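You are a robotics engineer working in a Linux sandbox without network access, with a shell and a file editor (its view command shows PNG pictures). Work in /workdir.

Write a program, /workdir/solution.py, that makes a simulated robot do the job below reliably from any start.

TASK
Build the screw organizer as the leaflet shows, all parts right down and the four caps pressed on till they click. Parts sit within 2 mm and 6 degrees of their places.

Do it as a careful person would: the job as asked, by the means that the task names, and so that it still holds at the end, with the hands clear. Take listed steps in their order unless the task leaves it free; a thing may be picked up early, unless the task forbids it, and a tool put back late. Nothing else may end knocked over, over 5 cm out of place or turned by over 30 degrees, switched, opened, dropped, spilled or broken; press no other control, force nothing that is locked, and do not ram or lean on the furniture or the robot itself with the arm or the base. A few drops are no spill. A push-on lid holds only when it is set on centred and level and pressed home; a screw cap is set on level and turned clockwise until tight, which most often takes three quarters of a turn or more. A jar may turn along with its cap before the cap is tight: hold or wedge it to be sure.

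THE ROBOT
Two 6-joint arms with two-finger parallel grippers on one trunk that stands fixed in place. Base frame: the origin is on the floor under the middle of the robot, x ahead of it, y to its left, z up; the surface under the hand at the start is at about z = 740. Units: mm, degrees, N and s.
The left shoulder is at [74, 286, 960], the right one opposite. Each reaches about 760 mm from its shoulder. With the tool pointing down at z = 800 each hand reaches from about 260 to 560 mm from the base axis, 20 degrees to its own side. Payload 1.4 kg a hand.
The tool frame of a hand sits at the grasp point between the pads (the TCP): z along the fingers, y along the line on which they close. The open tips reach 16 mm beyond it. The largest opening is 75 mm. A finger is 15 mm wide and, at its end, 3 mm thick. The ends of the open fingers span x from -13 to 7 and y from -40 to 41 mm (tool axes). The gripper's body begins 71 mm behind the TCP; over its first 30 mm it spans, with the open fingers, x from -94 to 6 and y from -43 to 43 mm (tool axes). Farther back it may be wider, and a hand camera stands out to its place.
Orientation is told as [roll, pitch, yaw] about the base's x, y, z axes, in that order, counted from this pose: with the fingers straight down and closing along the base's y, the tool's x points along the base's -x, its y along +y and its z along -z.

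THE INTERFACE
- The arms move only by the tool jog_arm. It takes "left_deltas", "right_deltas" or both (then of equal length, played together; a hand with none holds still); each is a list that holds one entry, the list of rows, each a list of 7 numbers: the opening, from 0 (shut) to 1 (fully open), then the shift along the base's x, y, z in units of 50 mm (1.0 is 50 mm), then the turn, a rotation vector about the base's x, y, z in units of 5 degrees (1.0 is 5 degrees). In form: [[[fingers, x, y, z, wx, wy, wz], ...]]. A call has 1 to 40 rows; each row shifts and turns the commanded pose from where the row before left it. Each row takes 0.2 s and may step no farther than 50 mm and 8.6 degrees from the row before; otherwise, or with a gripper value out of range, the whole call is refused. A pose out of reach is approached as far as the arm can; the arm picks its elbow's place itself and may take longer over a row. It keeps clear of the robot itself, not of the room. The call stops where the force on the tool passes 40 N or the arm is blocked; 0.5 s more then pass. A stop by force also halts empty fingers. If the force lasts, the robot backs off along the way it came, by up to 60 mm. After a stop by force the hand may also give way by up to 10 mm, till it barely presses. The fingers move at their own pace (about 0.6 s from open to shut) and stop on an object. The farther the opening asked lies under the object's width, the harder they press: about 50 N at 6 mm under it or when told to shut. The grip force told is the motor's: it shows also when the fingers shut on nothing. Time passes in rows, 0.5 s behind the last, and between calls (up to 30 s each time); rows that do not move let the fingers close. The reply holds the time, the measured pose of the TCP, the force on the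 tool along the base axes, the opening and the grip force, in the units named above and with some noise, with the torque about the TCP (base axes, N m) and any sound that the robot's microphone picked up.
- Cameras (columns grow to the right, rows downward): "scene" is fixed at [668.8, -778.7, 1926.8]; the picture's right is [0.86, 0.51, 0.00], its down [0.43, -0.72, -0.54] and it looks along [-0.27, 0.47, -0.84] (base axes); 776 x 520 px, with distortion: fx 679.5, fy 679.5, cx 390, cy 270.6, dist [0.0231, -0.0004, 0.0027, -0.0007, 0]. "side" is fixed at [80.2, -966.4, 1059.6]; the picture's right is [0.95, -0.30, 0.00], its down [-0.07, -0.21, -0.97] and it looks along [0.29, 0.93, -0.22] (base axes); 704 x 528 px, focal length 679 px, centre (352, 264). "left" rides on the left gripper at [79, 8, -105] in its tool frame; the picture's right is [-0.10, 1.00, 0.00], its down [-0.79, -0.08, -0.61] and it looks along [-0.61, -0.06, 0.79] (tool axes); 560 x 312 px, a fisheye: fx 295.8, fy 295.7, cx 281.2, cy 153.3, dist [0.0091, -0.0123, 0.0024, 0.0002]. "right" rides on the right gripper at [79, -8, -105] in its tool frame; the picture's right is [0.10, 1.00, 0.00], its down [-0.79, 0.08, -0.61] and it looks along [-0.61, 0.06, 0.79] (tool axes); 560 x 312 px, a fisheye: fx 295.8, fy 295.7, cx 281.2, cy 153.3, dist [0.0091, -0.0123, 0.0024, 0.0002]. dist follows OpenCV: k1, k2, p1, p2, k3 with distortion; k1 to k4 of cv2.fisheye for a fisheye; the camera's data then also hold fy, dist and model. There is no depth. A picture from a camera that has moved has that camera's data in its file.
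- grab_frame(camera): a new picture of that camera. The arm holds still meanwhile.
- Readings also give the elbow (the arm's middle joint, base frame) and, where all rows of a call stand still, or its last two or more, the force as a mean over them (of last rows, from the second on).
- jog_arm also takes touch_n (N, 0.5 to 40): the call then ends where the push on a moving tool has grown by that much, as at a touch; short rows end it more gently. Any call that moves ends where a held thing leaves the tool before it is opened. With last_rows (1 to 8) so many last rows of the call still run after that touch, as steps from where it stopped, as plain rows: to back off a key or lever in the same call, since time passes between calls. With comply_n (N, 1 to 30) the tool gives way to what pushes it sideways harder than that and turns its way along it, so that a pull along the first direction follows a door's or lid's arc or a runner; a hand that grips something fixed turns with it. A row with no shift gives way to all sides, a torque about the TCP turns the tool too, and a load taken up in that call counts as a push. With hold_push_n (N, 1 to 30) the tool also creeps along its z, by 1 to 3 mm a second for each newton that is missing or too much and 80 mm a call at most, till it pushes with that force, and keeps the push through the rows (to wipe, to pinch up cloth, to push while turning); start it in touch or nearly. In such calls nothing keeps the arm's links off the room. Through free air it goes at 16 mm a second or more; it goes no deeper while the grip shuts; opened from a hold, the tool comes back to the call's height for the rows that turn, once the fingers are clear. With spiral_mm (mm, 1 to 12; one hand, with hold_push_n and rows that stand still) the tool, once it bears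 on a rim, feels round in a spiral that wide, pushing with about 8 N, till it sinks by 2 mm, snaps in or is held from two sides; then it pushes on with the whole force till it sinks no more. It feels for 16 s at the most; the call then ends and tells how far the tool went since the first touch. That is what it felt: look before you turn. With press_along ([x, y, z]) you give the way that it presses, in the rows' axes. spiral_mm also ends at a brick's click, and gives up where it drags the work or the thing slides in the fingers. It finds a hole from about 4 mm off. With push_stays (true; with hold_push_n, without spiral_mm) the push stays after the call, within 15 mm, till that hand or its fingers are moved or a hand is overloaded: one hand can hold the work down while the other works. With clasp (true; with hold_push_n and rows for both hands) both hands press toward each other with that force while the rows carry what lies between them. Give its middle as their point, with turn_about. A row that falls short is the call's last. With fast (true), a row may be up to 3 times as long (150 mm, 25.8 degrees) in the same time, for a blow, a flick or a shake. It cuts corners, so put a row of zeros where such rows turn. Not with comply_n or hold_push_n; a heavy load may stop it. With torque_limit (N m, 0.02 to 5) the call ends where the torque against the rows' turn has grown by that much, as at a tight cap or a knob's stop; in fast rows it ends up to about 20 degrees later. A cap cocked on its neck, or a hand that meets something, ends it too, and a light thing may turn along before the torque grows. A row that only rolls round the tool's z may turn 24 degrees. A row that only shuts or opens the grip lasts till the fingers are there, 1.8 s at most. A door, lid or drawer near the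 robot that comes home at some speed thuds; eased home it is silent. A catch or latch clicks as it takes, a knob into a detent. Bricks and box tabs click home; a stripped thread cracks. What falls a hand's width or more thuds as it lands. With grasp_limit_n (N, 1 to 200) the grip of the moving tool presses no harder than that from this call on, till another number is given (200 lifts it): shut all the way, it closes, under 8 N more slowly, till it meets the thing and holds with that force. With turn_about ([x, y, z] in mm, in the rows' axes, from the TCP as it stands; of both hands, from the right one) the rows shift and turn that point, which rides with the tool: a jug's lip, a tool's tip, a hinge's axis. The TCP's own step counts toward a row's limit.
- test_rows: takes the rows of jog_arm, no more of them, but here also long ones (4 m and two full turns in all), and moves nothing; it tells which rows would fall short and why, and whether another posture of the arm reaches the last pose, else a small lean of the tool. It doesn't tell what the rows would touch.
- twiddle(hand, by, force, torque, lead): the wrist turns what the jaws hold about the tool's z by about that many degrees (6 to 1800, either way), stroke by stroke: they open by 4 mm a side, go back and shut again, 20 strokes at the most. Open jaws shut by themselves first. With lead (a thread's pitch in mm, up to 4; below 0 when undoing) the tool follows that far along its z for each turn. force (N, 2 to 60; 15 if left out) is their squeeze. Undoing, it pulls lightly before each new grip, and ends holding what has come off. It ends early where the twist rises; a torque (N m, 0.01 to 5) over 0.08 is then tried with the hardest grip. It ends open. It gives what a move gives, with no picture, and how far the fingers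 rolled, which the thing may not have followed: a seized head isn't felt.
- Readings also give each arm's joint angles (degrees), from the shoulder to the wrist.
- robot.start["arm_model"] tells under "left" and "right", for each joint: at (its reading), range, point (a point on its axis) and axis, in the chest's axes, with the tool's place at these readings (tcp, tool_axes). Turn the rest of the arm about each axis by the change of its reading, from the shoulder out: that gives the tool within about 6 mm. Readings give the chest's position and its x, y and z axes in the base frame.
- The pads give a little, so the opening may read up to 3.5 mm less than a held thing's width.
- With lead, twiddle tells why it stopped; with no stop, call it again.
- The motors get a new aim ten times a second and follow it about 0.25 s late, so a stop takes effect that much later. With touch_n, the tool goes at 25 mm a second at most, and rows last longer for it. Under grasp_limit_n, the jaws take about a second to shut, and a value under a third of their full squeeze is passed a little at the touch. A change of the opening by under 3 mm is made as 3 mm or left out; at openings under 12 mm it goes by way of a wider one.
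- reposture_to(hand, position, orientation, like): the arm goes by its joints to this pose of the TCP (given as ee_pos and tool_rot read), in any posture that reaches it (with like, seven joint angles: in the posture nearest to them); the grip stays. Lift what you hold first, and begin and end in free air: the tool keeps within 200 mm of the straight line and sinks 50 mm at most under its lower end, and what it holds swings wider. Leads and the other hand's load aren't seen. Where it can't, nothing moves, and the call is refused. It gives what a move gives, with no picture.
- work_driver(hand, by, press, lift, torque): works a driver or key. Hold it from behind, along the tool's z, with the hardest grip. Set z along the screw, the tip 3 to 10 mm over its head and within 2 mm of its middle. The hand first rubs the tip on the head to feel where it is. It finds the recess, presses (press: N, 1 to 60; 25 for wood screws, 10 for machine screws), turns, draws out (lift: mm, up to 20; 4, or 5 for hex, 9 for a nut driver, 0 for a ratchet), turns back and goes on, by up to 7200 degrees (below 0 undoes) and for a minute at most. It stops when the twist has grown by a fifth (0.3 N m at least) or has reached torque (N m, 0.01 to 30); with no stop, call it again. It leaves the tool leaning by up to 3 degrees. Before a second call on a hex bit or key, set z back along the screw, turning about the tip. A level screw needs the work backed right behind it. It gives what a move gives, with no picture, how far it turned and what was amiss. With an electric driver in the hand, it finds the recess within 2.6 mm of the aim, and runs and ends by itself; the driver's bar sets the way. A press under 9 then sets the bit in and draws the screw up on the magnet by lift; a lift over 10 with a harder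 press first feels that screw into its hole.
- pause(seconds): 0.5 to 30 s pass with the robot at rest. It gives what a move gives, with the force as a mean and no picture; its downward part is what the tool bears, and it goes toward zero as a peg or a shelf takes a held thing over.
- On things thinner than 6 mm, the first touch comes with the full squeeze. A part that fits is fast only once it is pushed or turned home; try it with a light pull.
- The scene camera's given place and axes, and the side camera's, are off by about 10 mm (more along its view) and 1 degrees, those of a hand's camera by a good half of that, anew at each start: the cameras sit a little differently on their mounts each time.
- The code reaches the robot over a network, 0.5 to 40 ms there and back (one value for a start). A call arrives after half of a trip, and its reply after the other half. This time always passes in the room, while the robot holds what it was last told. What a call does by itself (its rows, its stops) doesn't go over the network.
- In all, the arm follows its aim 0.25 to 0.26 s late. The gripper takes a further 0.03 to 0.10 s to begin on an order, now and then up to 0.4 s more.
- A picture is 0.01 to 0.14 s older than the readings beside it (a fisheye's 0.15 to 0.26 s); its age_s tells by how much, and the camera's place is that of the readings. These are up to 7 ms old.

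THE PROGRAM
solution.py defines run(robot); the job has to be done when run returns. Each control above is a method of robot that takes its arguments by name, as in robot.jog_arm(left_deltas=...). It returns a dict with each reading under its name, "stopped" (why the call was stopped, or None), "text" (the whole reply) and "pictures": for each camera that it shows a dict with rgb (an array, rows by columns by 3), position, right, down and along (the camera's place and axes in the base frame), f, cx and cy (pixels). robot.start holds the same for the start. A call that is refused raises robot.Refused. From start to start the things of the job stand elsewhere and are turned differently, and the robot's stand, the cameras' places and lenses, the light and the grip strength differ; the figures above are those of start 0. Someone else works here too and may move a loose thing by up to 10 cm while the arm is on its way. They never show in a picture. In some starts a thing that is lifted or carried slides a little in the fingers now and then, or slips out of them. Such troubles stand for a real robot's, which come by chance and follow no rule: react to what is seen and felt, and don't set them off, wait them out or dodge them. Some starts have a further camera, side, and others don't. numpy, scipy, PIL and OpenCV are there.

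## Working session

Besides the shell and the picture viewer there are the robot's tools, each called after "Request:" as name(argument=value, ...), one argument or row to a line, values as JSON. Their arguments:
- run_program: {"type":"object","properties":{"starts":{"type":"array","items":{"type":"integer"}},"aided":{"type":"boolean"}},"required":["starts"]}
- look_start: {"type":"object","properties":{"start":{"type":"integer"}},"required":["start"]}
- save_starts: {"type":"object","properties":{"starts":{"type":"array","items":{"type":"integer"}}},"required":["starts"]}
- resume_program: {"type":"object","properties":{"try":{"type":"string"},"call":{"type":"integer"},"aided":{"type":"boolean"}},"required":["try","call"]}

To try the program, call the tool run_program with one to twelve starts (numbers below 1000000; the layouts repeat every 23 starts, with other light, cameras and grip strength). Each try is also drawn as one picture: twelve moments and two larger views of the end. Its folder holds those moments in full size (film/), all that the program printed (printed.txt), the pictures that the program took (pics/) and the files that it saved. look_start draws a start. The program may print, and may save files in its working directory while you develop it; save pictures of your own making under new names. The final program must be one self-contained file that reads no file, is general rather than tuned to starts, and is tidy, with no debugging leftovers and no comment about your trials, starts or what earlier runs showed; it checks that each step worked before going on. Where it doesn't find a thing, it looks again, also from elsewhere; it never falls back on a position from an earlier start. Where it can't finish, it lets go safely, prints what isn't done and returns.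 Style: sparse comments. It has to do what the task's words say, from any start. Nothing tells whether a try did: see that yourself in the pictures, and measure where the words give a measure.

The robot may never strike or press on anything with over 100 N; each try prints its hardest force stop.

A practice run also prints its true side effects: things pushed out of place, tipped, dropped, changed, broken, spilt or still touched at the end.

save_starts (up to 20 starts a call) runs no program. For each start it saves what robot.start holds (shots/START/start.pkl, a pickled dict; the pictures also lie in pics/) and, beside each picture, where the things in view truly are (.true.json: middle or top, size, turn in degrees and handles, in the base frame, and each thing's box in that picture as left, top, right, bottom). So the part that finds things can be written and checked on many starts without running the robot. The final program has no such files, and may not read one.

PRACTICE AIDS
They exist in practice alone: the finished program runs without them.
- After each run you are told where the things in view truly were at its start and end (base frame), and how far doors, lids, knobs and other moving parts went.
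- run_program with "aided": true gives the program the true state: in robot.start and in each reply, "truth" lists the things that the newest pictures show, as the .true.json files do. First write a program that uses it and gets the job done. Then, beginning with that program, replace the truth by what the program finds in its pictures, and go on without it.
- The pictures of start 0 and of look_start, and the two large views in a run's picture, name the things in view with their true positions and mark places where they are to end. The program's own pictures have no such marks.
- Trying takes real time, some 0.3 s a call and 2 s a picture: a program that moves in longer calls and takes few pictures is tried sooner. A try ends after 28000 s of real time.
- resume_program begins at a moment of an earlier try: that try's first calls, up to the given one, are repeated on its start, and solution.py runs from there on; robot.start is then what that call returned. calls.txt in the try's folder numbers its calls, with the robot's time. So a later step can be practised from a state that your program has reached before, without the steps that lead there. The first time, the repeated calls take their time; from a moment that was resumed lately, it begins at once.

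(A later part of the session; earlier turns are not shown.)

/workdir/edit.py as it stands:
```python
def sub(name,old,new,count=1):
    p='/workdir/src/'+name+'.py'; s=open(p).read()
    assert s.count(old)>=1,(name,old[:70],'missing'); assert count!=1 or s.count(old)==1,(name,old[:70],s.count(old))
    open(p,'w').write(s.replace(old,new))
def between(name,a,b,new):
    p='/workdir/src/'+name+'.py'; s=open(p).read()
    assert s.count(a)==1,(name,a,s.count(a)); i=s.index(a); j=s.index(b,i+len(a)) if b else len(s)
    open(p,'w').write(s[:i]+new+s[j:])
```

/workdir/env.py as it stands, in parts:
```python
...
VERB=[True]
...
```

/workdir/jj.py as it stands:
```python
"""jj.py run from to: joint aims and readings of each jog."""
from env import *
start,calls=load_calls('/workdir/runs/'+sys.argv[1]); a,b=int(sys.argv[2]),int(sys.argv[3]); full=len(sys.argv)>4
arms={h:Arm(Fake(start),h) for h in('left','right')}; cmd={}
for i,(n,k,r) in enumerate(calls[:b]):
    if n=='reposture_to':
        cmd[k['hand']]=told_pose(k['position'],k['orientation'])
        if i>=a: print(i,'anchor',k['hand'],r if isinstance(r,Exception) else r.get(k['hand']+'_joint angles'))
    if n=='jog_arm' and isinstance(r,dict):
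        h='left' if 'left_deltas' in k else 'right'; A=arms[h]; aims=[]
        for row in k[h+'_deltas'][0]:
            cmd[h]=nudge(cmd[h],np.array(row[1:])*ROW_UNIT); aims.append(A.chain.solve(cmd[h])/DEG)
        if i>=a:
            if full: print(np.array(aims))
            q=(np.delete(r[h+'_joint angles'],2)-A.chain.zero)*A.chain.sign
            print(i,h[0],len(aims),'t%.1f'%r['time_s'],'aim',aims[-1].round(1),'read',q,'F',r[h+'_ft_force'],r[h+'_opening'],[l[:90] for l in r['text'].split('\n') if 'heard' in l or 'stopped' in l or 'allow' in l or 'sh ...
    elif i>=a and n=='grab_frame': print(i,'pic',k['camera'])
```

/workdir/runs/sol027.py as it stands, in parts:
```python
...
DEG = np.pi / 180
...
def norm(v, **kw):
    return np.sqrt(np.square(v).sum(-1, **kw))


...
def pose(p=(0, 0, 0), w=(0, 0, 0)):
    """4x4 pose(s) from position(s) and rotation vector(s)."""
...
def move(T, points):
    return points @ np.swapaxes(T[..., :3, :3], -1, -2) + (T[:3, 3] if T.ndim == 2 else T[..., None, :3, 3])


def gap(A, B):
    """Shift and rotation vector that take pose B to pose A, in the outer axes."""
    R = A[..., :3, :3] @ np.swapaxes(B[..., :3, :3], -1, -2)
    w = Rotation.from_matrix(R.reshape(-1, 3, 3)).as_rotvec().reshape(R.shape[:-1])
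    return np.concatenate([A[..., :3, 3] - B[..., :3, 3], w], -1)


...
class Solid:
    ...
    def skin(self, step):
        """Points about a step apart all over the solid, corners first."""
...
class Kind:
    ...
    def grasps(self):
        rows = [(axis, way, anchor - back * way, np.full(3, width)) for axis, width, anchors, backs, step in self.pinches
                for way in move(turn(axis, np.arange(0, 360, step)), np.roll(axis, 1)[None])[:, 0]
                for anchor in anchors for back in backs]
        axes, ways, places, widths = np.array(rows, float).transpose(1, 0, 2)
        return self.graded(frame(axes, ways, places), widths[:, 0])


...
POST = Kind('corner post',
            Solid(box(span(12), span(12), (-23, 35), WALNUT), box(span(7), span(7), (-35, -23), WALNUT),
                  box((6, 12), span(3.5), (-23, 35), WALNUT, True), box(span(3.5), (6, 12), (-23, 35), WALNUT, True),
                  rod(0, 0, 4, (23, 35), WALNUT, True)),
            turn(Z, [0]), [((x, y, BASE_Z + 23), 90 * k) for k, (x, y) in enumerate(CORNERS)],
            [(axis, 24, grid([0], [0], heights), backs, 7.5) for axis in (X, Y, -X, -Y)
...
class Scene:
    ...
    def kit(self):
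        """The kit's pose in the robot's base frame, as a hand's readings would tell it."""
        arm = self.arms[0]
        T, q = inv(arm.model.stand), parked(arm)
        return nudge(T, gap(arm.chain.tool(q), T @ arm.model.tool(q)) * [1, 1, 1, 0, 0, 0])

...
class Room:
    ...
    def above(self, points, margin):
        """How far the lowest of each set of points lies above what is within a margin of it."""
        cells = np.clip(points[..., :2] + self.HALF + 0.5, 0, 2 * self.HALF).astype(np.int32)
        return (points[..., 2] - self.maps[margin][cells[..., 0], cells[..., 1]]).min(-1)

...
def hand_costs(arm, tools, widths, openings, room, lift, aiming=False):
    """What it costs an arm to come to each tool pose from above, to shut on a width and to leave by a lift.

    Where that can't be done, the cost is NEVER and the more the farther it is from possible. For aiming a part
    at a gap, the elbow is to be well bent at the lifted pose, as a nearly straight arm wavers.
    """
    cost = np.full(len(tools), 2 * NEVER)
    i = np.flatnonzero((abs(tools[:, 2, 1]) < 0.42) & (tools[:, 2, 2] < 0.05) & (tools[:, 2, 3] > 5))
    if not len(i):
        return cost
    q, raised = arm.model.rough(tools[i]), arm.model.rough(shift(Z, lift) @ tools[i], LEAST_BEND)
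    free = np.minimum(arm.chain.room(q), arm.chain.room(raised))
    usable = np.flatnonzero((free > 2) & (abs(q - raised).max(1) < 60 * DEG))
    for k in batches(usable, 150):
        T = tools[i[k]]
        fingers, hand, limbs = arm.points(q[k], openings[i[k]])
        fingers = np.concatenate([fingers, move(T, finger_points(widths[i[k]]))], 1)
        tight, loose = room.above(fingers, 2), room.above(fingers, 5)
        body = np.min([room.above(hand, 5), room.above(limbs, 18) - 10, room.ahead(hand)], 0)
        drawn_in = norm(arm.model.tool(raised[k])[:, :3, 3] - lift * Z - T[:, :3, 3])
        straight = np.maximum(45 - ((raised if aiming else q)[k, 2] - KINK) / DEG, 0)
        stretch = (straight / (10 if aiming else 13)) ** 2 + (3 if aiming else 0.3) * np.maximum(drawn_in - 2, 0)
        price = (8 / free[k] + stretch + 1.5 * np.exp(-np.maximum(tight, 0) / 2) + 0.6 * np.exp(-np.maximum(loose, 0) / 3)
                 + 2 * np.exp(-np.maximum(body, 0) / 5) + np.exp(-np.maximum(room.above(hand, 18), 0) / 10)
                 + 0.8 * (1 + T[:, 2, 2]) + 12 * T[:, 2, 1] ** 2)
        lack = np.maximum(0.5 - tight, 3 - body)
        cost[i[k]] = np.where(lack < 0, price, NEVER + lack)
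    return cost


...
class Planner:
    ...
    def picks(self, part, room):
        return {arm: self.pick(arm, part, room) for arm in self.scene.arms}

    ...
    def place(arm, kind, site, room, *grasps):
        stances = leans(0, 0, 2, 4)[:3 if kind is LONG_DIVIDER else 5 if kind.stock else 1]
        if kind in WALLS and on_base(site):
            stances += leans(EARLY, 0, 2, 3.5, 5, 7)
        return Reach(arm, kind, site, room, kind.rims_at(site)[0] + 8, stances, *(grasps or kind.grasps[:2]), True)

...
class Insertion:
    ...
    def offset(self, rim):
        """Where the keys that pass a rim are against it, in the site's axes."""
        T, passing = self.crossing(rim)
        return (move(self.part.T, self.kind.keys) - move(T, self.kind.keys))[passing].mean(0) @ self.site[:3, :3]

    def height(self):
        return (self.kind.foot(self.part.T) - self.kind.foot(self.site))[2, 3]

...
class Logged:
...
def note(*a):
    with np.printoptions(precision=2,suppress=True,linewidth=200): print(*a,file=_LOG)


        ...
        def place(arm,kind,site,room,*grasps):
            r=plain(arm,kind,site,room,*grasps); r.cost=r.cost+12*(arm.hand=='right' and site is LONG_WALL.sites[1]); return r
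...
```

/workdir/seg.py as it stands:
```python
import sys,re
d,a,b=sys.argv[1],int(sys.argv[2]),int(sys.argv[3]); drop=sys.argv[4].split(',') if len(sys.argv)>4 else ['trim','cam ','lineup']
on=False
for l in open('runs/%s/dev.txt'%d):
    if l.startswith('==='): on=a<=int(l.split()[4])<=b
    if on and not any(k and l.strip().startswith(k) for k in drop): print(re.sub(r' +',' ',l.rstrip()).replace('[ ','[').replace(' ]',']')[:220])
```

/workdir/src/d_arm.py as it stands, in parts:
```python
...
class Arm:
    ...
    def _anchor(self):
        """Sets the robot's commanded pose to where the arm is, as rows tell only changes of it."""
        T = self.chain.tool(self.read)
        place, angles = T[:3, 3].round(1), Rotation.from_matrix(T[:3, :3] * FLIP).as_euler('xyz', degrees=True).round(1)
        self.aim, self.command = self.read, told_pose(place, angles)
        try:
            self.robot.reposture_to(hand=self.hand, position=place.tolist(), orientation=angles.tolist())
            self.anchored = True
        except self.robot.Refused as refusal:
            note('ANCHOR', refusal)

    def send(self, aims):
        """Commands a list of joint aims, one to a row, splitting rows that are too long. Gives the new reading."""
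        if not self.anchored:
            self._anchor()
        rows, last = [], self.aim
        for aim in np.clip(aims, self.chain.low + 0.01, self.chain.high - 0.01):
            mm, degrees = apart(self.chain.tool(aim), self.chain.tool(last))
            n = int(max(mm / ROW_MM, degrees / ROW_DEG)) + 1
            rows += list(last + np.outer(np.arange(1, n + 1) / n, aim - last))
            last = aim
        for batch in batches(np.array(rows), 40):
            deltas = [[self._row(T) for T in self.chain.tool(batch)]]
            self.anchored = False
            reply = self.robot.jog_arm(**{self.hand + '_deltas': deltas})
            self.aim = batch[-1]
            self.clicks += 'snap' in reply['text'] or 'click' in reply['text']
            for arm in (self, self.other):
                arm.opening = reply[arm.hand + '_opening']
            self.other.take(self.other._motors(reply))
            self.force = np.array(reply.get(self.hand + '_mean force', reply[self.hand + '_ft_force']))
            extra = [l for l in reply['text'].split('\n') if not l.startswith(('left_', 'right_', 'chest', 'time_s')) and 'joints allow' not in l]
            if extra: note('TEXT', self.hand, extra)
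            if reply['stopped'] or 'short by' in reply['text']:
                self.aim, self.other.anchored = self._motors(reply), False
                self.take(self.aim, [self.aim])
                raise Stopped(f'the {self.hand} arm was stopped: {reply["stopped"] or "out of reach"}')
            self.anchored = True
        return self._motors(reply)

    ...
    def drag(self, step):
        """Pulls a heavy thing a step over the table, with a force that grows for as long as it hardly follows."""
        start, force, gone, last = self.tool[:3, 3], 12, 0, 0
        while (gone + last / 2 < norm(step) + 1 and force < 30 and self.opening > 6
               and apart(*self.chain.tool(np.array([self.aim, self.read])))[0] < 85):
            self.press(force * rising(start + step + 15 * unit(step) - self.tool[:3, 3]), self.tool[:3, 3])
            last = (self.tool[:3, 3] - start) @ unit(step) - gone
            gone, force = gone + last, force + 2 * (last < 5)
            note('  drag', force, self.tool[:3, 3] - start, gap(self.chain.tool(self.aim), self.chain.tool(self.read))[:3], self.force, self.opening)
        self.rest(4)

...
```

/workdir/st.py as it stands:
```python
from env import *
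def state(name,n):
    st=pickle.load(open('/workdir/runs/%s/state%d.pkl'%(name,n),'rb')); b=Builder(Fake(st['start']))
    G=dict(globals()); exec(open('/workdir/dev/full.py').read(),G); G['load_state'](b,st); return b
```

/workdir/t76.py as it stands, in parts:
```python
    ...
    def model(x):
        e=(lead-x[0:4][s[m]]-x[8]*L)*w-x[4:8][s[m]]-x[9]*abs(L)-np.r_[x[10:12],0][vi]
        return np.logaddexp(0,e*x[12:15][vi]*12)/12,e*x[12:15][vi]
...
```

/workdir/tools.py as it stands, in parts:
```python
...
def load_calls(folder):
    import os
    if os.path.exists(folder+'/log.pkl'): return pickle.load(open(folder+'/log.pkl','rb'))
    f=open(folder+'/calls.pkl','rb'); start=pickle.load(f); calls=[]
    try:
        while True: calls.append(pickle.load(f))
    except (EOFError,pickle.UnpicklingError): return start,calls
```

```bash
cd /workdir; cat > t108.py <<'E'
from st import *
VERB[0]=False
name,n,hx,hy=sys.argv[1],int(sys.argv[2]),float(sys.argv[3]),float(sys.argv[4])
b=state(name,n); sc=b.scene
p,=[p for p in sc.loose if p.kind is POST]
print(p.T[:3,2:].T, move(sc.kit,p.T[:3,3]))
T0=pose([hx,-hy,0])@p.T
for a in sc.arms: a.model.kit=a.model.kit@pose([-hx,hy,0])
sc.slid=pose([-hx,hy,0])@sc.slid
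room=b.mover.room(p)
for dx in (0,-20,-40,-55):
    row=[]
    for dy in (-120,-80,-40,0,40):
        p.T=pose([dx,dy,0])@T0
        low=room.above(move(p.T,POST.solid.skin(6)),2)
        if low<-2: row.append('   mat   '); continue
        pk=b.planner.picks(p,room)
        row.append('%4.0f/%4.0f'%tuple((r.cost+POST.grasps[2]).min() for r in pk.values()))
    print(dx,' | '.join(row),flush=True)
E
(python t108.py 027_start204 243 0 0; python t108.py 027_start204 243 40 14) > a.txt & (python t108.py 027_start183 173 0 0; python t108.py 027_start183 173 41 8) > b.txt; wait; cat a.txt b.txt; for s in 22 45 68 91 114 137 160; do for d in runs/02[1-6]_start$s; do [ -f $d/dev.txt ] && echo $d $(grep "holds corner post [1-9][0-9]" $d/dev.txt | cut -c18-24 | tr '\n' ' ') $(grep -c "TROUBLE.*post" $d/dev.txt); done; done
```

```text
[[  0.84   0.54  -0.  ]
 [168.78 228.14  11.69]] [714.35   4.29 745.22]
0    mat    |    mat    |    mat    |    mat    | 1045/1057
-20    mat    |    mat    |    mat    |    mat    |    mat   
-40    mat    |    mat    |    mat    |    mat    |    mat   
-55    mat    |    mat    |    mat    |    mat    |    mat   
[[  0.84   0.54  -0.  ]
 [168.78 228.14  11.69]] [714.35   4.29 745.22]
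0    mat    |    mat    |    mat    |    mat    | 1059/1061
-20    mat    |    mat    |    mat    |    mat    | 1062/1040
-40 1084/1012 | 1070/1014 | 1038/1010 | 1035/1024 | 1026/1026
-55 1070/1005 | 1068/1015 | 1045/1014 | 1034/1020 | 1033/1035
[[  0.4   -0.92   0.01]
 [153.62 174.58  11.65]] [690.79  50.27 747.24]
0 1059/1016 | 1063/1036 | 1053/1033 | 1029/1053 | 1022/1077
-20    mat    |    mat    |    mat    |    mat    |    mat   
-40    mat    |    mat    |    mat    |    mat    |    mat   
-55    mat    |    mat    |    mat    |    mat    |    mat   
[[  0.4   -0.92   0.01]
 [153.62 174.58  11.65]] [690.79  50.27 747.24]
0 1050/1005 | 1039/1018 | 1033/1035 | 1025/1071 | 1015/1077
-20 1037/   8 | 1035/1005 |   32/1022 |   20/1042 |   13/1055
-40 1040/   6 | 1038/1008 | 1026/1014 |   18/1024 |   15/1038
-55 1035/  23 | 1032/1027 | 1030/1019 |   23/1017 |   20/1042
runs/023_start114 0
runs/024_start114 0
runs/025_start114 0
runs/021_start137 17.9 [ 16.3 [ 16.3 [ 34.2 [ 13.3 [ 1
runs/026_start160 18.1 [ 16.3 [ 34.2 [ 33.9 [ 34.5 [ 13.8 [ 3
```

```bash
cd /workdir; grep "=== step 3\|=== step 4" runs/027_start183/dev.txt | cut -c1-40; python seg.py 027_start183 213 260 "trim,cam ,lineup,travel,bundle,kit" | cut -c1-200 | head -30; for r in 026_start160 021_start137; do echo $r; grep -n "===\|TROUBLE\|holds\|closed" runs/$r/dev.txt | cut -c1-200 | awk '/=== step 4/{exit} {print}' | tail -32; done
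```

```text
=== step 3 call 173 t 354.6 real 1495 cp
=== step 3 call 175 t 354.6 real 1511 cp
=== step 3 call 185 t 392.4 real 1580 cp
=== step 3 call 194 t 423.8 real 1646 cp
=== step 3 call 212 t 472.1 real 1747 cp
=== step 3 call 234 t 532.5 real 1854 cp
=== step 4 call 291 t 626.9 real 2127 cp
=== step 4 call 329 t 674.8 real 2299 cp
=== step 3 call 234 t 532.5 real 1854 cpu 280
costs corner post [[13.7]] [[0, 0]]
holds corner post 14.9 [('left', [20.0, 0.0, -15.0], [-0.66, 0.0, 0.75]), ('right', [0.0, 0.0, 29.0], [0.92, 0.0, -0.38])]
 sight [-0.23 -0.37 -0.1 -0.13 -0.06 -0.17] q 0.77 n 56
 line left [-1.06 1.05 -1.02]
 line left [-0.17 1.71 0.24]
 sight [0.01 0.09 0.24 0.32 -0.17 -0.03] q 0.65 n 40
 line left [0.23 1.07 -0.3]
 closed 23.1 24.0 [-1.62 0. 0.17 0. -0.39 0.]
 line left [1.09 -0.72 3.46]
 regrip [1.9 0.34 0.78 -0.47 0.31 0.15] q 0.70 n 48 grip [0.28 0.34 0.95 -0.47 -0.09 0.16]
holds corner post 8.7 [('left', [21.0, -0.0, -16.0], [-0.66, 0.0, 0.75]), ('right', [0.0, 0.0, 29.0], [0.92, 0.0, -0.38])]
 line right [0.52 -0.56 -0.98]
 meet [0.53 0.57 1.67 -0.03 -0.02 0.43] q 0.64 n 50
 line right [0.3 -0.64 -0.96]
 meet [0.81 0.92 -0.23 -0.27 0.27 -0.65] q 0.67 n 58
 line right [0.61 -0.55 1.28]
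 closed 23.5 24.0 [0.4 0. 0.44 0. 0.04 0.]
 line left [1.45 0.13 0.24]
 regrip [0.29 0.11 0.94 0.03 -0.78 0.18] q 0.66 n 45 grip [0.7 0.11 1.38 0.03 -0.75 0.18]
holds corner post -2.8 [('right', [-1.0, -0.0, 30.0], [0.92, 0.0, -0.39])]
 STANCE corner post [0 0] 2.2 bend 134.0
 watcher [0.56 0.6 0.63 0.68] 40 own 1.16
 regrip [0.02 -0.04 0.29 -0.29 1.36 -0.07] q 0.74 n 158 grip [0.72 0.08 1.67 -0.26 0.61 0.12]
 line right [-0.15 -0.15 -0.86]
 DIP corner post 0 0 felt 3.3 seen 2.9 [-0.23 -0.11 -2.95] [0. 0.]
 PRESS 4 felt -1.1 seen 0.0 [0.18 0.21 7.85] False
 line right [1.47 -0.05 -0.54]
 LOCATE home [0.33 0.1 -0.03 0.07 0.13 0.27] q 0.78 n 152 s 114 free [0.47 0.25 0.03 0.16 -0.12 0.94] q 0.78 n 152 s 113
 RIVAL (np.float64(0.13701693192922607), np.float64(0.4177336651272633)) -0.25901990779846074 152.0
026_start160
118:holds corner post 18.1 [('left', [0.0, 8.0, 40.0], [0.0, -0.71, -0.71]), ('right', [0.0, 3.0, -10.0], [0.0, -0.38, 0.92]), ('left', [6.0, 0.0, 24.0], [-0.79, 0.0, -0.61])]
127:  closed 23.5 24.0 [-0.51  0.   -0.72  0.   -0.07  0.  ]
131:holds corner post 16.3 [('left', [-0.0, 8.0, 40.0], [0.0, -0.69, -0.72]), ('right', [0.0, 0.0, -15.0], [0.0, -0.79, 0.61]), ('left', [6.0, 0.0, 24.0], [-0.79, 0.0, -0.61])]
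143:  closed 23.6 24.0 [-0.33  0.   -0.61  0.    0.25  0.  ]
147:holds corner post 8.6 [('right', [-0.0, -0.0, -14.0], [0.0, -0.79, 0.61]), ('left', [6.0, 0.0, 24.0], [-0.79, 0.0, -0.61])]
158:  closed 23.6 24.0 [-0.27  0.    0.28  0.   -0.07  0.  ]
162:holds corner post -4.2 [('left', [5.0, -0.0, 24.0], [-0.78, 0.0, -0.62])]
208:=== step 2 call 140 t 289.0 real 1194 cpu 181
211:holds corner post 34.2 [('left', [15.0, 8.0, 0.0], [-0.67, -0.74, 0.0]), ('right', [-6.0, 0.0, -1.0], [0.87, 0.0, -0.5])]
221:TROUBLE the left hand has met something
231:=== step 2 call 156 t 319.9 real 1260 cpu 196
234:holds corner post 1.0 [('left', [-3.0, 0.0, 14.0], [0.5, 0.0, -0.87])]
239:TROUBLE the corner post has shifted
249:=== step 2 call 167 t 364.3 real 1350 cpu 219
252:holds corner post 9.2 [('left', [0.0, 11.0, -24.0], [0.0, -0.92, 0.38]), ('right', [0.0, 0.0, 20.0], [0.0, 0.38, -0.92])]
261:  closed 23.6 24.0 [ 0.16  0.   -0.37  0.   -0.05  0.  ]
265:holds corner post 8.1 [('left', [-0.0, 11.0, -23.0], [0.0, -0.92, 0.39]), ('right', [0.0, 0.0, 20.0], [0.0, 0.5, -0.87])]
277:  closed 23.6 24.0 [-0.48  0.    0.28  0.   -0.11  0.  ]
281:holds corner post -4.6 [('right', [-0.0, -1.0, 20.0], [0.0, 0.5, -0.87])]
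319:=== step 3 call 218 t 461.5 real 1648 cpu 239
322:holds corner post 33.9 [('left', [16.0, 8.0, 0.0], [-0.67, -0.75, 0.0]), ('right', [-6.0, 0.0, -1.0], [0.87, 0.0, -0.5])]
331:TROUBLE the corner post is not where it was
342:=== step 3 call 233 t 501.8 real 1721 cpu 251
345:holds corner post 34.5 [('left', [16.0, 8.0, 0.0], [-0.67, -0.74, 0.0]), ('right', [-6.0, 0.0, 11.0], [0.87, 0.0, -0.5])]
359:  closed 23.0 70.0 [-0.14  0.    0.97  0.    0.12  0.  ]
360:TROUBLE the fingers did not close on the corner post
370:=== step 3 call 254 t 551.4 real 1805 cpu 265
373:holds corner post 13.8 [('left', [19.0, 0.0, -18.0], [-0.66, 0.0, 0.75]), ('right', [-3.0, 0.0, 26.0], [0.38, 0.0, -0.92])]
388:  closed 23.2 24.0 [ 0.45  0.   -0.17  0.   -0.05  0.  ]
392:holds corner post 8.0 [('left', [18.0, -0.0, -18.0], [-0.66, 0.0, 0.75]), ('right', [-3.0, 0.0, 26.0], [0.38, 0.0, -0.92])]
404:  closed 23.6 24.0 [0.19 0.   0.83 0.   0.01 0.  ]
408:holds corner post -4.7 [('right', [-3.0, -0.0, 27.0], [0.38, 0.0, -0.92])]
021_start137
49:=== step 0 call 29 t 87.7 real 426 cpu 63
52:holds corner post 0.8 [('right', [0.0, 4.0, 14.0], [0.0, -0.5, -0.87])]
62:  closed 23.6 24.0 [ 0.26  0.    0.77  0.   -0.26  0.  ]
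66:holds corner post -4.3 [('right', [-0.0, 2.0, 14.0], [0.0, -0.48, -0.88])]
109:=== step 1 call 71 t 172.6 real 758 cpu 116
112:holds corner post 17.9 [('left', [0.0, 5.0, 34.0], [0.0, -0.71, -0.71]), ('right', [0.0, 0.0, -15.0], [0.0, -0.87, 0.5]), ('left', [6.0, 0.0, 24.0], [-0.79, 0.0, -0.61])]
122:  closed 23.6 24.0 [-0.17  0.   -1.59  0.    0.23  0.  ]
126:holds corner post 16.3 [('left', [-0.0, 4.0, 33.0], [0.0, -0.7, -0.71]), ('right', [0.0, 0.0, -15.0], [0.0, 0.61, 0.79]), ('left', [6.0, 0.0, 24.0], [-0.79, 0.0, -0.61])]
128:TROUBLE no way to a place where the hands can meet
130:=== step 1 call 85 t 228.2 real 964 cpu 173
132:holds corner post 16.3 [('left', [-0.0, 4.0, 33.0], [0.0, -0.7, -0.71]), ('right', [0.0, 0.0, -15.0], [0.0, -0.61, 0.79]), ('left', [6.0, 0.0, 24.0], [-0.79, 0.0, -0.61])]
143:  closed 23.6 24.0 [-0.34  0.   -0.72  0.    0.04  0.  ]
147:holds corner post 8.5 [('right', [-0.0, -1.0, -15.0], [0.0, -0.61, 0.79]), ('left', [6.0, 0.0, 24.0], [-0.79, 0.0, -0.61])]
161:  closed 23.6 24.0 [ 0.24  0.   -0.3   0.   -0.39  0.  ]
165:holds corner post -3.8 [('left', [7.0, -0.0, 24.0], [-0.76, 0.0, -0.65])]
209:=== step 2 call 147 t 331.3 real 1353 cpu 187
212:holds corner post 1.3 [('left', [-3.0, 0.0, 14.0], [0.5, 0.0, -0.87])]
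223:  closed 23.6 24.0 [ 1.03  0.    1.35  0.   -0.08  0.  ]
227:holds corner post -4.3 [('left', [-3.0, -0.0, 19.0], [0.51, 0.0, -0.86])]
276:=== step 3 call 195 t 391.0 real 1544 cpu 199
279:holds corner post 34.2 [('left', [16.0, 8.0, 0.0], [-0.66, -0.75, 0.0]), ('right', [-6.0, 0.0, -1.0], [0.87, 0.0, -0.5])]
293:  closed 22.9 70.0 [ 0.61  0.    1.38  0.   -0.63  0.  ]
294:TROUBLE the fingers did not close on the corner post
303:=== step 3 call 215 t 427.7 real 1614 cpu 219
306:holds corner post 13.3 [('left', [19.0, 0.0, -12.0], [-0.64, 0.0, 0.76]), ('right', [0.0, 0.0, 29.0], [0.0, 0.26, -0.97])]
316:  closed 22.9 24.0 [-0.24  0.   -1.54  0.    0.13  0.  ]
320:holds corner post 8.1 [('left', [23.0, -0.0, -10.0], [-0.64, 0.0, 0.77]), ('right', [-1.0, 0.0, 27.0], [0.13, 0.0, -0.99])]
332:  closed 23.6 24.0 [ 0.3   0.    1.22  0.   -0.02  0.  ]
336:holds corner post -4.6 [('right', [-1.0, -0.0, 28.0], [0.15, 0.0, -0.99])]
```

```bash
cd /workdir; grep -l Traceback runs/0[12]*_start*/dev.txt; python seg.py 027_start194 587 587 "trim,cam " | tail -8 | cut -c1-200; python jj.py 027_start194 596 612 | cut -c1-250; python seg.py 027_start168 582 582 "trim,cam " | tail -8 | cut -c1-200
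```

```text
runs/012_start9/dev.txt
runs/013_start15/dev.txt
runs/020_start93/dev.txt
runs/023_start112/dev.txt
 line right [1.57 -0.48 3.24]
 regrip [-0.54 0.12 -0.44 -0.08 0.54 0.07] q 0.64 n 65 grip [-1.21 0.12 -0.29 -0.08 0.69 0.07]
holds long wall 16.0 [('right', [48.0, -0.0, -19.0], [-0.8, 0.0, 0.6]), ('left', [-60.0, 0.0, 20.0], [0.99, -0.0, -0.13])]
 travel right [0.1 0.01 -0.01 0.23 0.27 0.24] [-0.03 -0.11 -0.12 0.01 -0.09 -0.01] [0.09 -0.12 0.1 -0.06 0.25 -0.08]
 travel left [0.11 -0.07 -0.18 -4.59 -0.09 0.31] [0.06 -0.07 0.09 0.1 0.08 -0.01] [0.08 -0.01 -0.1 0.12 0.09 0.15]
TROUBLE the left arm was held up
 travel left [0.07 0.05 0.48 0.32 0.36 0.72] [0.06 -0.08 0.03 0.01 0.04 -0.04] [0.07 -0.02 -0.05 0.1 0.05 0.08]
kit [0. 0.52 -0. -0. -0. -0.07] q 0.80 n 592
596 r 10 t912.1 aim [ 27.7  61.3  48.6  37.  -42.4 -48.5] read [ 27.7  61.9  48.   37.9 -42.2 -48.8] F [1.3, 1.3, 0.2] 5.0 ["right joints allow a turn about the tool's z of: [40.0, -70.0]"]
597 pic right
598 r 14 t918.8 aim [ 10.7  21.8 128.2 -42.  -60.7 -21.8] read [ 10.8  22.1 128.5 -41.8 -60.3 -21.6] F [0.2, 0.1, 0.4] 5.0 ["right joints allow a turn about the tool's z of: [140.0, -90.0]"]
599 l 20 t923.4 aim [ -5.6  60.9  49.   85.3  70.3 -60.1] read [ -5.6  61.2  48.9  80.7  69.9 -59.8] F [-8.1, -2.7, -0.9] 22.0 ["left joints allow a turn about the tool's z of: [20.0, -50.0]"]
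600 r 1 t924.2 aim [ 10.8  21.9 128.2 -41.9 -60.4 -21.6] read [ 10.9  22.1 128.5 -41.7 -60.3 -21.5] F [-0.4, 0.8, -1.8] 5.0 ["right joints allow a turn about the tool's z of: [140.0, -90.0]"]
601 anchor left [5.6, 61.3, 0.0, 48.7, 80.5, 20.1, 59.8]
602 l 8 t927.1 aim [ -4.2  55.2  44.   77.9  73.2 -58.2] read [ -4.2  55.6  44.7  78.1  73.2 -57.5] F [5.6, 1.6, 0.3] 22.0 ["left joints allow a turn about the tool's z of: [40.0, -60.0]"]
603 pic scene
604 pic scene
605 l 19 t936.2 aim [22.2 -0.3 91.9 71.9 -0.1  0. ] read [22.4  0.2 91.9 72.  -0.   0.2] F [2.5, -0.3, 0.8] 22.0 ["left joints allow a turn about the tool's z of: [120.0, -120.0]"]
606 r 9 t938.8 aim [ 19.2  -8.5 155.4 -45.3 -58.  -18.9] read [ 19.1  -9.3 155.9 -44.  -57.6 -18.8] F [-1.2, -1.0, 0.5] 5.0 ["right joints allow a turn about the tool's z of: [140.0, -100.0]"]
607 l 20 t943.4 aim [ -4.1  11.6 114.5  55.7  69.3 -70.8] read [ -3.9  11.9 114.5  56.   68.9 -70.2] F [-1.2, -1.7, -0.8] 22.0 ["left joints allow a turn about the tool's z of: [200.0, -40.0]"]
608 l 8 t945.5 aim [ -9.4   9.3 120.1  39.4  69.1 -84.6] read [ -9.4   9.4 120.5  38.6  68.8 -85. ] F [-0.5, -0.3, -0.9] 22.0 ["left joints allow a turn about the tool's z of: [210.0, -30.0]"]
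609 pic left
610 l 11 t948.4 aim [-15.7   8.4 125.9  21.4  67.9 -99.1] read [-15.6   8.5 126.2  21.2  67.8 -98.8] F [1.1, 0.8, -0.9] 22.0 ["left joints allow a turn about the tool's z of: [230.0, -10.0]"]
611 pic left
 line left [-1.49 0.7 -0.56]
 closed 5.2 6.0 [0.01 0. -0.15 0. -0.3 0.]
 line left [-0.71 0.62 -0.59]
 regrip [0.07 0.08 -0.21 -0.19 -0.04 0.51] q 0.63 n 125 grip [0.08 0.08 -0.37 -0.19 -0.34 0.51]
holds long wall 15.6 [('left', [-0.0, -0.0, -20.0], [0.39, 0.0, 0.92]), ('right', [-10.0, 0.0, 26.0], [-0.38, 0.0, -0.92])]
 travel right [0.18 0.07 -0.08 -0.05 0.13 0.28] [-0.05 -0.14 0.09 -0.2 -0.12 -0.1] [0.01 -0.12 0.16 0.19 0.11 0.04]
TROUBLE no way to a place where the hands can meet
kit [-0.13 -0.14 0. 0. 0. -0.01] q 0.82 n 937
```

```bash
cd /workdir; sed -n 1,200p src/d_arm.py | grep -n "def room" -A22; grep -A12 Traceback runs/023_start112/dev.txt | tail -8; grep -A30 Traceback runs/020_start93/dev.txt | grep -i error; cat > t109.py <<'E'
import glob,pickle,re,sys,numpy as np
from tools import load_calls
rows=[]
for d in sorted(glob.glob('runs/02[4-7]_start*')):
    try: start,calls=load_calls(d)
    except Exception as e: continue
    for i,(n,k,r) in enumerate(calls):
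        if n=='jog_arm' and isinstance(r,dict):
            h='left' if 'left_deltas' in k else 'right'
            j=r[h+'_joint angles']; rows.append((d[5:],i,h,j[4],j[5],j[6],np.linalg.norm(r[h+'_ft_force'])))
sel=[r for r in rows if r[3]>74 and abs(r[4]-90)>35]
print(len(rows),len(sel))
import collections
seen=set()
for r in sorted(sel,key=lambda r:-r[3]):
    key=(r[0],round(r[3]/3),round(r[4]/8))
    if key not in seen: seen.add(key); print(r[:6],round(r[6],1))
E
timeout 500 python t109.py | head -40
```

```text
46:    def room(self, q):
47-        """Degrees left to the nearest joint limit or to a nearly straight elbow."""
48-        return np.minimum((q - self.low) * [1, 1, 0.5, 1, 1, 1], self.high - q).min(-1) / DEG
49-
50-    @staticmethod
51-    def load(q):
52-        """About what gravity puts on each joint, in N m."""
53-        pitch = q[..., 1:4].sum(-1)
54-        wrist = np.sin(pitch) * (1.05 + 0.71 * np.cos(q[..., 4]))
55-        elbow = wrist + 5.7 * np.sin(q[..., 1] + q[..., 2] - KINK)
56-        none = np.zeros_like(pitch)
57-        return np.stack([none, elbow + 9.45 * np.sin(q[..., 1]), elbow, wrist, 0.71 * np.sin(q[..., 4]) * np.cos(pitch), none], -1)
58-
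59-
60-def told_pose(place, angles):
61-    T = pose(place)
62-    T[:3, :3] = Rotation.from_euler('xyz', angles, degrees=True).as_matrix() * FLIP
63-    return T
64-
65-
66-def read_pose(reply, hand):
67-    return told_pose(reply[hand + '_ee_pos'], reply[hand + '_tool_rot'])
68-
    self.inspect(part)
    ~~~~~~~~~~~~^^^^^^
  File "solution.py", line 2143, in inspect
    fresh += self.close_up(part, fresh + part.views[:1])
             ~~~~~~~~~~~~~^^^^^^^^^^^^^^^^^^^^^^^^^^^^^^
  File "solution.py", line 2136, in close_up
    self.mover.go(arm, posture)
    ~~~~~~~~~~~~~^^^^^^^^^^^^^^
11579 95
('027_start171', 502, 'right', 87.3, 44.5, -97.2) 5.4
('027_start168', 616, 'right', 85.2, 46.3, 83.2) 4.7
('026_start144', 498, 'left', 84.4, 125.1, 112.3) 1.6
('026_start153', 313, 'right', 83.3, 53.1, -101.5) 5.2
('027_start171', 561, 'right', 83.3, 47.1, -93.9) 3.7
('026_start153', 158, 'right', 82.3, 22.6, 57.9) 4.5
('027_start168', 611, 'right', 82.2, 46.3, 83.6) 2.7
('027_start171', 506, 'right', 82.2, 44.1, -95.7) 9.6
('027_start171', 513, 'right', 81.8, 43.8, -95.4) 5.5
('026_start142', 212, 'right', 81.0, 53.4, -102.1) 2.2
('027_start194', 599, 'left', 80.7, 20.1, 59.8) 8.6
('026_start155', 599, 'right', 80.3, 41.4, 79.6) 5.4
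('026_start142', 893, 'left', 80.1, 33.6, 109.5) 1.1
('027_start166', 188, 'right', 79.9, 127.9, 103.9) 3.8
('026_start142', 18, 'right', 79.6, 137.2, -59.5) 2.4
('026_start153', 307, 'right', 79.2, 53.1, -101.3) 2.8
('026_start158', 26, 'right', 79.1, 133.1, 54.5) 3.6
('026_start158', 65, 'left', 78.8, 21.3, 68.4) 1.3
('026_start153', 396, 'left', 78.6, 32.4, 77.1) 0.9
('026_start139', 230, 'right', 78.5, 126.5, 101.6) 8.0
('027_start176', 562, 'left', 78.5, 132.5, -69.7) 1.7
('026_start142', 205, 'right', 78.4, 53.3, -102.5) 5.3
('026_start144', 500, 'left', 78.4, 125.2, 111.6) 2.1
('027_start176', 116, 'left', 78.3, 25.1, 53.9) 2.0
('026_start139', 751, 'right', 78.2, 23.7, 63.9) 1.6
('026_start158', 1153, 'right', 78.2, 36.9, 105.3) 6.4
('027_start168', 275, 'left', 78.2, 51.0, 68.8) 0.7
('027_start168', 291, 'right', 78.2, 28.0, 86.0) 1.4
('027_start194', 602, 'left', 78.1, 16.8, 57.5) 5.8
('027_start162', 221, 'right', 77.9, 126.4, 103.0) 2.0
('026_start144', 680, 'right', 77.6, 26.4, -35.0) 0.9
('027_start171', 555, 'right', 77.6, 42.9, -95.7) 12.3
('027_start166', 182, 'right', 77.4, 127.2, 103.9) 2.2
('027_start180', 206, 'right', 77.1, 125.2, 105.7) 4.6
('027_start177', 189, 'right', 76.9, 126.6, 103.6) 6.9
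('026_start142', 743, 'left', 76.8, 38.6, 60.3) 0.7
('026_start153', 159, 'right', 76.8, 22.1, 60.4) 1.7
('026_start154', 284, 'right', 76.7, 126.4, 104.5) 7.0
('026_start144', 502, 'left', 76.4, 125.4, 112.5) 2.8
```

```bash
cd /workdir; cat lint.py; grep -n "note(\|\.force\b\|felt" src/*.py | cut -c1-150; sed -n 1,30p src/a_geom.py; grep -A60 Traceback runs/023_start112/dev.txt | grep -v "^ " | head
```

```text
import sys,dis,builtins,types,ast,re
src=open(sys.argv[1] if len(sys.argv)>1 else 'solution.py').read(); code=compile(src,'s','exec'); ns={}; exec(code,ns)
def walk(c):
    for i in dis.get_instructions(c):
        if i.opname in('LOAD_GLOBAL',) and i.argval not in ns and not hasattr(builtins,i.argval): print('undefined',i.argval,c.co_name,i.positions.lineno if hasattr(i,'positions') else '')
    for k in c.co_consts:
        if isinstance(k,types.CodeType): walk(k)
walk(code)
tree=ast.parse(src); names=[n.name for n in ast.walk(tree) if isinstance(n,(ast.FunctionDef,ast.ClassDef))]+[t.id for n in tree.body if isinstance(n,ast.Assign) for tt in n.targets for t in ast.walk(tt) if isinstance(t,ast.Name)]
for n in set(names):
    if len(re.findall(r'\b'+n+r'\b',src))<2 and not n.startswith('__'): print('unused',n)
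stored={n.attr for n in ast.walk(tree) if isinstance(n,ast.Attribute) and isinstance(n.ctx,ast.Store)}|set(names)
loaded={n.attr for n in ast.walk(tree) if isinstance(n,ast.Attribute) and isinstance(n.ctx,ast.Load)}
import numpy as np,cv2,scipy.spatial as sp,scipy.spatial.transform as tr,itertools,functools,collections
known=set()
for o in (np,np.ndarray,np.linalg,np.random.Generator,np.random,cv2,sp.cKDTree,tr.Rotation,itertools,functools,collections,list,dict,str,set): known|=set(dir(o))
print('attrs never stored',sorted(loaded-stored-known)); print('attrs never read',sorted(stored-loaded-set(names)))
src/d_arm.py:251:            note('ANCHOR', refusal)
src/d_arm.py:272:            self.force = np.array(reply.get(self.hand + '_mean force', reply[self.hand + '_ft_force']))
src/d_arm.py:274:            if extra: note('TEXT', self.hand, extra)
src/d_arm.py:302:        note('    travel', self.hand, (self.q - dense[-1]) / DEG, self.bias / DEG, (self.friction - FRICTION) / DEG)
src/d_arm.py:315:        if free: note('    line', self.hand, gap(self.tool, T)[:3])
src/d_arm.py:347:            note('   trim', error, step / DEG)
src/d_arm.py:365:            note('  drag', force, self.tool[:3, 3] - start, gap(self.chain.tool(self.aim), self.chain.tool(self.read))[:3], self.forc
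src/e_scene.py:131:        note('kit', d / np.repeat([1, DEG], 3), 'q %.2f n %d' % (fit.quality, fit.count))
src/e_scene.py:133:            note('KIT SLID')
src/e_scene.py:174:            note('    cam', arm.hand, gap(view.T, T) / np.repeat([1, DEG], 3), 'q %.2f n %d' % (view.fit.quality, view.fit.count))
src/e_scene.py:179:            note('    cam LOST', arm.hand, 'q %.2f n %d' % (view.fit.quality, view.fit.count))
src/f_find.py:162:                note(kind.name, spots[k], 'v %.0f q %.2f n %d s %.0f lead %.0f' % (value, fit.quality, fit.count, fit.score, fit.lea
src/h_plan.py:171:        note('costs', kind.name, cost.round(1).tolist(), np.array(pairs).tolist())
src/h_plan.py:188:        note('holds', kind.name, '%.1f' % cost, [(h.arm.hand, h.G[:3, 3].round().tolist(), h.G[:3, 2].round(2).tolist()) for h in ho
src/h_plan.py:302:        note('  haul grip', cost, arm.hand, tool[:3, 3], tool[:3, 2], arm.model.rough(tool) / DEG)
src/j_look.py:45:            note('sweep', arm.hand, q[k] / DEG, 'err', (arm.q - q[k]) / DEG, 'q %.2f n %d' % (view.fit.quality, view.fit.count), view
src/j_look.py:108:            note('inspect', kind.name, fit.T[:3, 3], 'q %.2f n %d lead %.0f' % (fit.quality, fit.count, fit.lead))
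src/k_handle.py:43:        note('  sight', gap(fit.T, part.T) / np.repeat([1, DEG], 3), 'q %.2f n %d' % (fit.quality, fit.count))
src/k_handle.py:58:        note('  regrip', gap(inv(arm.tool) @ fit.T, arm.grip) / np.repeat([1, DEG], 3), 'q %.2f n %d' % (fit.quality, fit.count), '
src/k_handle.py:67:        note('  closed', arm.opening, hold.width, gap(grip, planned) / np.repeat([1, DEG], 3))
src/k_handle.py:100:            note('  STICKS', gap(arm.tool, start)[:3], arm.force)
src/k_handle.py:123:            note('  meet', gap(fit.T, seen) / np.repeat([1, DEG], 3), 'q %.2f n %d' % (fit.quality, fit.count))
src/k_handle.py:153:            note('  haul', gap(arm.tool, tool) / np.repeat([1, DEG], 3), arm.opening)
src/k_handle.py:166:                note(' BEAR', force, moved, arm.force, arm.clicks > clicks)
src/m_insert.py:18:        note(' STANCE', self.kind.name, reach.stances[0], reach.cost[0].round(1), 'bend', np.round((arm.model.rough(shift(Z, self.k
src/m_insert.py:127:        note('  watcher', np.sort(doubts)[::10], len(doubts), 'own', self.doubt([own], rim).round(2))
src/m_insert.py:143:            note('   bundle', found / (sought + 5), gap(inv(arm.tool) @ self.part.T @ inv(arm.planned), np.eye(4)) / np.repeat([1,
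src/m_insert.py:159:            note('  lineup', errors(self.arm.tool))
src/m_insert.py:179:                felt = -self.offset(rim)[2]
src/m_insert.py:181:                note(' DIP', self.kind.name, rim, attempt, 'felt %.1f seen %.1f' % (felt, -self.offset(rim)[2]), self.offset(rim),
src/m_insert.py:212:                note(' LOWER seen %.1f' % self.height())
src/m_insert.py:227:            felt, f = self.height(), arm.force
src/m_insert.py:229:            note(' PRESS', force, 'felt %.1f seen %.1f' % (felt, self.height()), f, False)
src/p_main.py:43:            note(' LOCATE', 'home', gap(home.T, site) / np.repeat([1, DEG], 3), 'q %.2f n %d s %.0f' % (home.quality, home.count, hom
src/p_main.py:49:            note(' RIVAL', apart(rival.T, fit.T), rival.score - fit.score, fit.count)
src/p_main.py:65:                note(' FINAL', '[0]')
src/p_main.py:70:                note(' FINAL', gap(part.T, part.site) / np.repeat([1, DEG], 3))
src/p_main.py:196:                note('TROUBLE', trouble)
"""Builds the screw organizer in the leaflet's order: posts, long dividers, cross dividers, walls, caps.

Positions are in the kit's frame: its origin lies on the table under the middle of the base, with z up.
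"""
import collections
import contextlib
import functools
import itertools

import cv2
import numpy as np
from scipy.linalg import block_diag
from scipy.optimize import linear_sum_assignment
from scipy.spatial import ConvexHull, cKDTree
from scipy.spatial.transform import Rotation

cv2.setNumThreads(1)

DEG = np.pi / 180
X, Y, Z = np.eye(3)
SIGNS = (-1, 1)
RANDOM = np.random.default_rng(0)


# ---------------------------------------------------------------- poses

def norm(v, **kw):
    return np.sqrt(np.square(v).sum(-1, **kw))


Traceback (most recent call last):
<run_path>.Trouble: no free way back for the left arm
```

```bash
cd /workdir; cat > e21.py <<'E'
from edit import *
sub('h_plan','(10 if aiming else 13)','(7 if aiming else 13)')
sub('d_arm','''        """Degrees left to the nearest joint limit or to a nearly straight elbow."""
        return np.minimum((q - self.low) * [1, 1, 0.5, 1, 1, 1], self.high - q).min(-1) / DEG
''','''        """Degrees left to the nearest joint limit, to a nearly straight elbow or to the hand meeting the forearm."""
        limits = np.minimum((q - self.low) * [1, 1, 0.5, 1, 1, 1], self.high - q).min(-1)
        return np.minimum(limits, 115 * DEG - q[..., 3] - abs(q[..., 4]) / 2) / DEG
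''')
sub('d_arm','''        try:
            self.robot.reposture_to(hand=self.hand, position=place.tolist(), orientation=angles.tolist())
            self.anchored = True
        except self.robot.Refused as refusal:
            note('ANCHOR', refusal)
''','''        with contextlib.suppress(self.robot.Refused):
            self.robot.reposture_to(hand=self.hand, position=place.tolist(), orientation=angles.tolist())
            self.anchored = True
''')
between('d_arm',"            self.force = np.array(reply.get(","            if reply['stopped'] or","")
sub('d_arm',', self.force, self.opening)',', self.opening)')
sub('k_handle',"gap(arm.tool, start)[:3], arm.force)","gap(arm.tool, start)[:3])")
sub('k_handle',"moved, arm.force, arm.clicks","moved, arm.clicks")
sub('m_insert',"                felt = -self.offset(rim)[2]\n","")
sub('m_insert',"'felt %.1f seen %.1f' % (felt, -self.offset(rim)[2])","'felt 0.0 seen %.1f' % -self.offset(rim)[2]")
sub('m_insert',"            felt, f = self.height(), arm.force\n","")
sub('m_insert',"'felt %.1f seen %.1f' % (felt, self.height()), f, False)","'felt 0.0 seen %.1f' % self.height(), [0], False)")
E
cat edit.py; PYTHONPATH=. python e21.py; grep -n "force" src/d_arm.py; sed -n 262,278p src/d_arm.py; sed -n 125,137p src/e_scene.py; sed -n 168,182p src/e_scene.py; sed -n 1,48p src/d_arm.py
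```

```text
def sub(name,old,new,count=1):
    p='/workdir/src/'+name+'.py'; s=open(p).read()
    assert s.count(old)>=1,(name,old[:70],'missing'); assert count!=1 or s.count(old)==1,(name,old[:70],s.count(old))
    open(p,'w').write(s.replace(old,new))
def between(name,a,b,new):
    p='/workdir/src/'+name+'.py'; s=open(p).read()
    assert s.count(a)==1,(name,a,s.count(a)); i=s.index(a); j=s.index(b,i+len(a)) if b else len(s)
    open(p,'w').write(s[:i]+new+s[j:])
354:        """Pulls a heavy thing a step over the table, with a force that grows for as long as it hardly follows."""
355:        start, force, gone, last = self.tool[:3, 3], 12, 0, 0
356:        while (gone + last / 2 < norm(step) + 1 and force < 30 and self.opening > 6
358:            self.press(force * rising(start + step + 15 * unit(step) - self.tool[:3, 3]), self.tool[:3, 3])
360:            gone, force = gone + last, force + 2 * (last < 5)
361:            note('  drag', force, self.tool[:3, 3] - start, gap(self.chain.tool(self.aim), self.chain.tool(self.read))[:3], self.opening)
368:    def press(self, force, point, rows=3):
369:        """Pushes with a force through a point, by setting the aim as far off as the joints' springs need."""
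371:        give = slopes(lambda q: move(self.model.tool(q), local[None])[:, 0], self.q).T @ force / 1000 / STIFFNESS
        for batch in batches(np.array(rows), 40):
            deltas = [[self._row(T) for T in self.chain.tool(batch)]]
            self.anchored = False
            reply = self.robot.jog_arm(**{self.hand + '_deltas': deltas})
            self.aim = batch[-1]
            self.clicks += 'snap' in reply['text'] or 'click' in reply['text']
            for arm in (self, self.other):
                arm.opening = reply[arm.hand + '_opening']
            self.other.take(self.other._motors(reply))
            if reply['stopped'] or 'short by' in reply['text']:
                self.aim, self.other.anchored = self._motors(reply), False
                self.take(self.aim, [self.aim])
                raise Stopped(f'the {self.hand} arm was stopped: {reply["stopped"] or "out of reach"}')
            self.anchored = True
        return self._motors(reply)

    def follow(self, path, free=True):
        if fit.quality < 0.55:
            view.T = mount
            start = inv(match_kit(view, marks, range(-15, 16, 3), 110)[1]) @ mount
            fit = max(fit, fit_camera(view, start, cov * 2, marks, loose, (10, 5, 3, 2), 300), key=lambda fit: fit.score)
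        d = gap(mount @ inv(fit.T), np.eye(4)) * [1, 1, 0, 0, 0, 1]
        offset = pose(d[:3], d[3:])
        note('kit', d / np.repeat([1, DEG], 3), 'q %.2f n %d' % (fit.quality, fit.count))
        if fit.quality > 0.42 and norm(move(offset, ends) - ends).max() > 2:
            note('KIT SLID')
            self.mounts = {name: inv(offset) @ T for name, T in self.mounts.items()}
            self.slid, self.placed_at = self.slid @ offset, {}
            for part in self.parts:
                if part.T is not None and on_table(part):
                       key=lambda fit: fit.score)
        view.placed = view.fit.quality > 0.45 and view.fit.count > 20 * min(doubt, 10)
        if view.placed:
            view.T, view.cov = view.fit.T, view.fit.cov
            if moved:
                model.update(T, cov, J, view.fit)
            note('    cam', arm.hand, gap(view.T, T) / np.repeat([1, DEG], 3), 'q %.2f n %d' % (view.fit.quality, view.fit.count))
            self.placed_at[arm] = arm.read
            arm.take(arm.read)
            view.tune(marks + loose)
        else:
            note('    cam LOST', arm.hand, 'q %.2f n %d' % (view.fit.quality, view.fit.count))
            view.T, view.cov = T, cov

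    def _fit_fingers(self, arm, view):


# ---------------------------------------------------------------- arm kinematics

SHOULDER, UPPER, FORE, KINK, WRIST = 20.0, 264.0, 252.2, 13.76 * DEG, 74.0
TCP_IN_WRIST = np.array([44.0, 0, 166.2])
FLIP = np.array([-1, 1, -1])
TABLE_HEIGHT = 740


class Chain:
    """Six joints: swing, shoulder, elbow, wrist pitch, wrist lean and tool roll (radians, robot's base frame)."""

    def __init__(self, model, chest, side):
        self.root = np.array([*np.add(model['point'][0], chest)[:2], model['point'][1][2] + chest[2]])
        self.sign, self.zero = np.array([side, 1, 1, 1, side, side]), np.array([0, 0, 0, 0, 90, 0])
        ends = (np.delete(np.array(model['range']), 2, 0).T - self.zero) * self.sign * DEG
        self.low, self.high = ends.min(0), ends.max(0)
        self.low[2], self.low[4], self.high[4] = KINK + 10.5 * DEG, -84 * DEG, 84 * DEG

    def links(self, q, stretch=np.zeros(6)):
        """Frames of the upper arm, the forearm, the wrist and the tool."""
        a, b, c, d, e, f = np.moveaxis(np.asarray(q) / DEG, -1, 0)
        upper = pose(self.root) @ turn(Z, a) @ shift(X, SHOULDER + stretch[..., 0]) @ turn(Y, b)
        fore = upper @ shift(Z, UPPER + stretch[..., 1]) @ turn(Y, c - KINK / DEG)
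        wrist = fore @ shift(Z, FORE + stretch[..., 2]) @ turn(Y, d + KINK / DEG) @ pose(WRIST * Z + stretch[..., 3:])
        return upper, fore, wrist, wrist @ turn(X, e) @ turn(Z, f) @ pose(TCP_IN_WRIST)

    def tool(self, q):
        return self.links(q)[3]

    def solve(self, T, least_bend=0):
        """Joint angles for tool poses; one that needs a straighter elbow is drawn in toward the shoulder."""
        R = T[..., :3, :3]
        w = T[..., :3, 3] - R @ TCP_IN_WRIST - self.root
        swing = np.arctan2(w[..., 1], w[..., 0])
        c, s = np.cos(swing)[..., None], np.sin(swing)[..., None]
        out, across, up = c * R[..., 0, :] + s * R[..., 1, :], c * R[..., 1, :] - s * R[..., 0, :], R[..., 2, :]
        pitch = np.arctan2(out[..., 2], up[..., 2]) % (2 * np.pi)
        r, z = norm(w[..., :2]) - SHOULDER - WRIST * np.sin(pitch), w[..., 2] - WRIST * np.cos(pitch)
        bend = np.arccos(np.clip((r * r + z * z - UPPER ** 2 - FORE ** 2) / (2 * UPPER * FORE), -1, np.cos(least_bend)))
        shoulder = np.arctan2(r, z) - np.arctan2(FORE * np.sin(bend), UPPER + FORE * np.cos(bend))
        return np.stack([swing, shoulder, bend + KINK, pitch - shoulder - bend - KINK,
                         -np.arcsin(np.clip(across[..., 2], -1, 1)), np.arctan2(across[..., 0], across[..., 1])], -1)

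    def room(self, q):
        """Degrees left to the nearest joint limit, to a nearly straight elbow or to the hand meeting the forearm."""
        limits = np.minimum((q - self.low) * [1, 1, 0.5, 1, 1, 1], self.high - q).min(-1)
```

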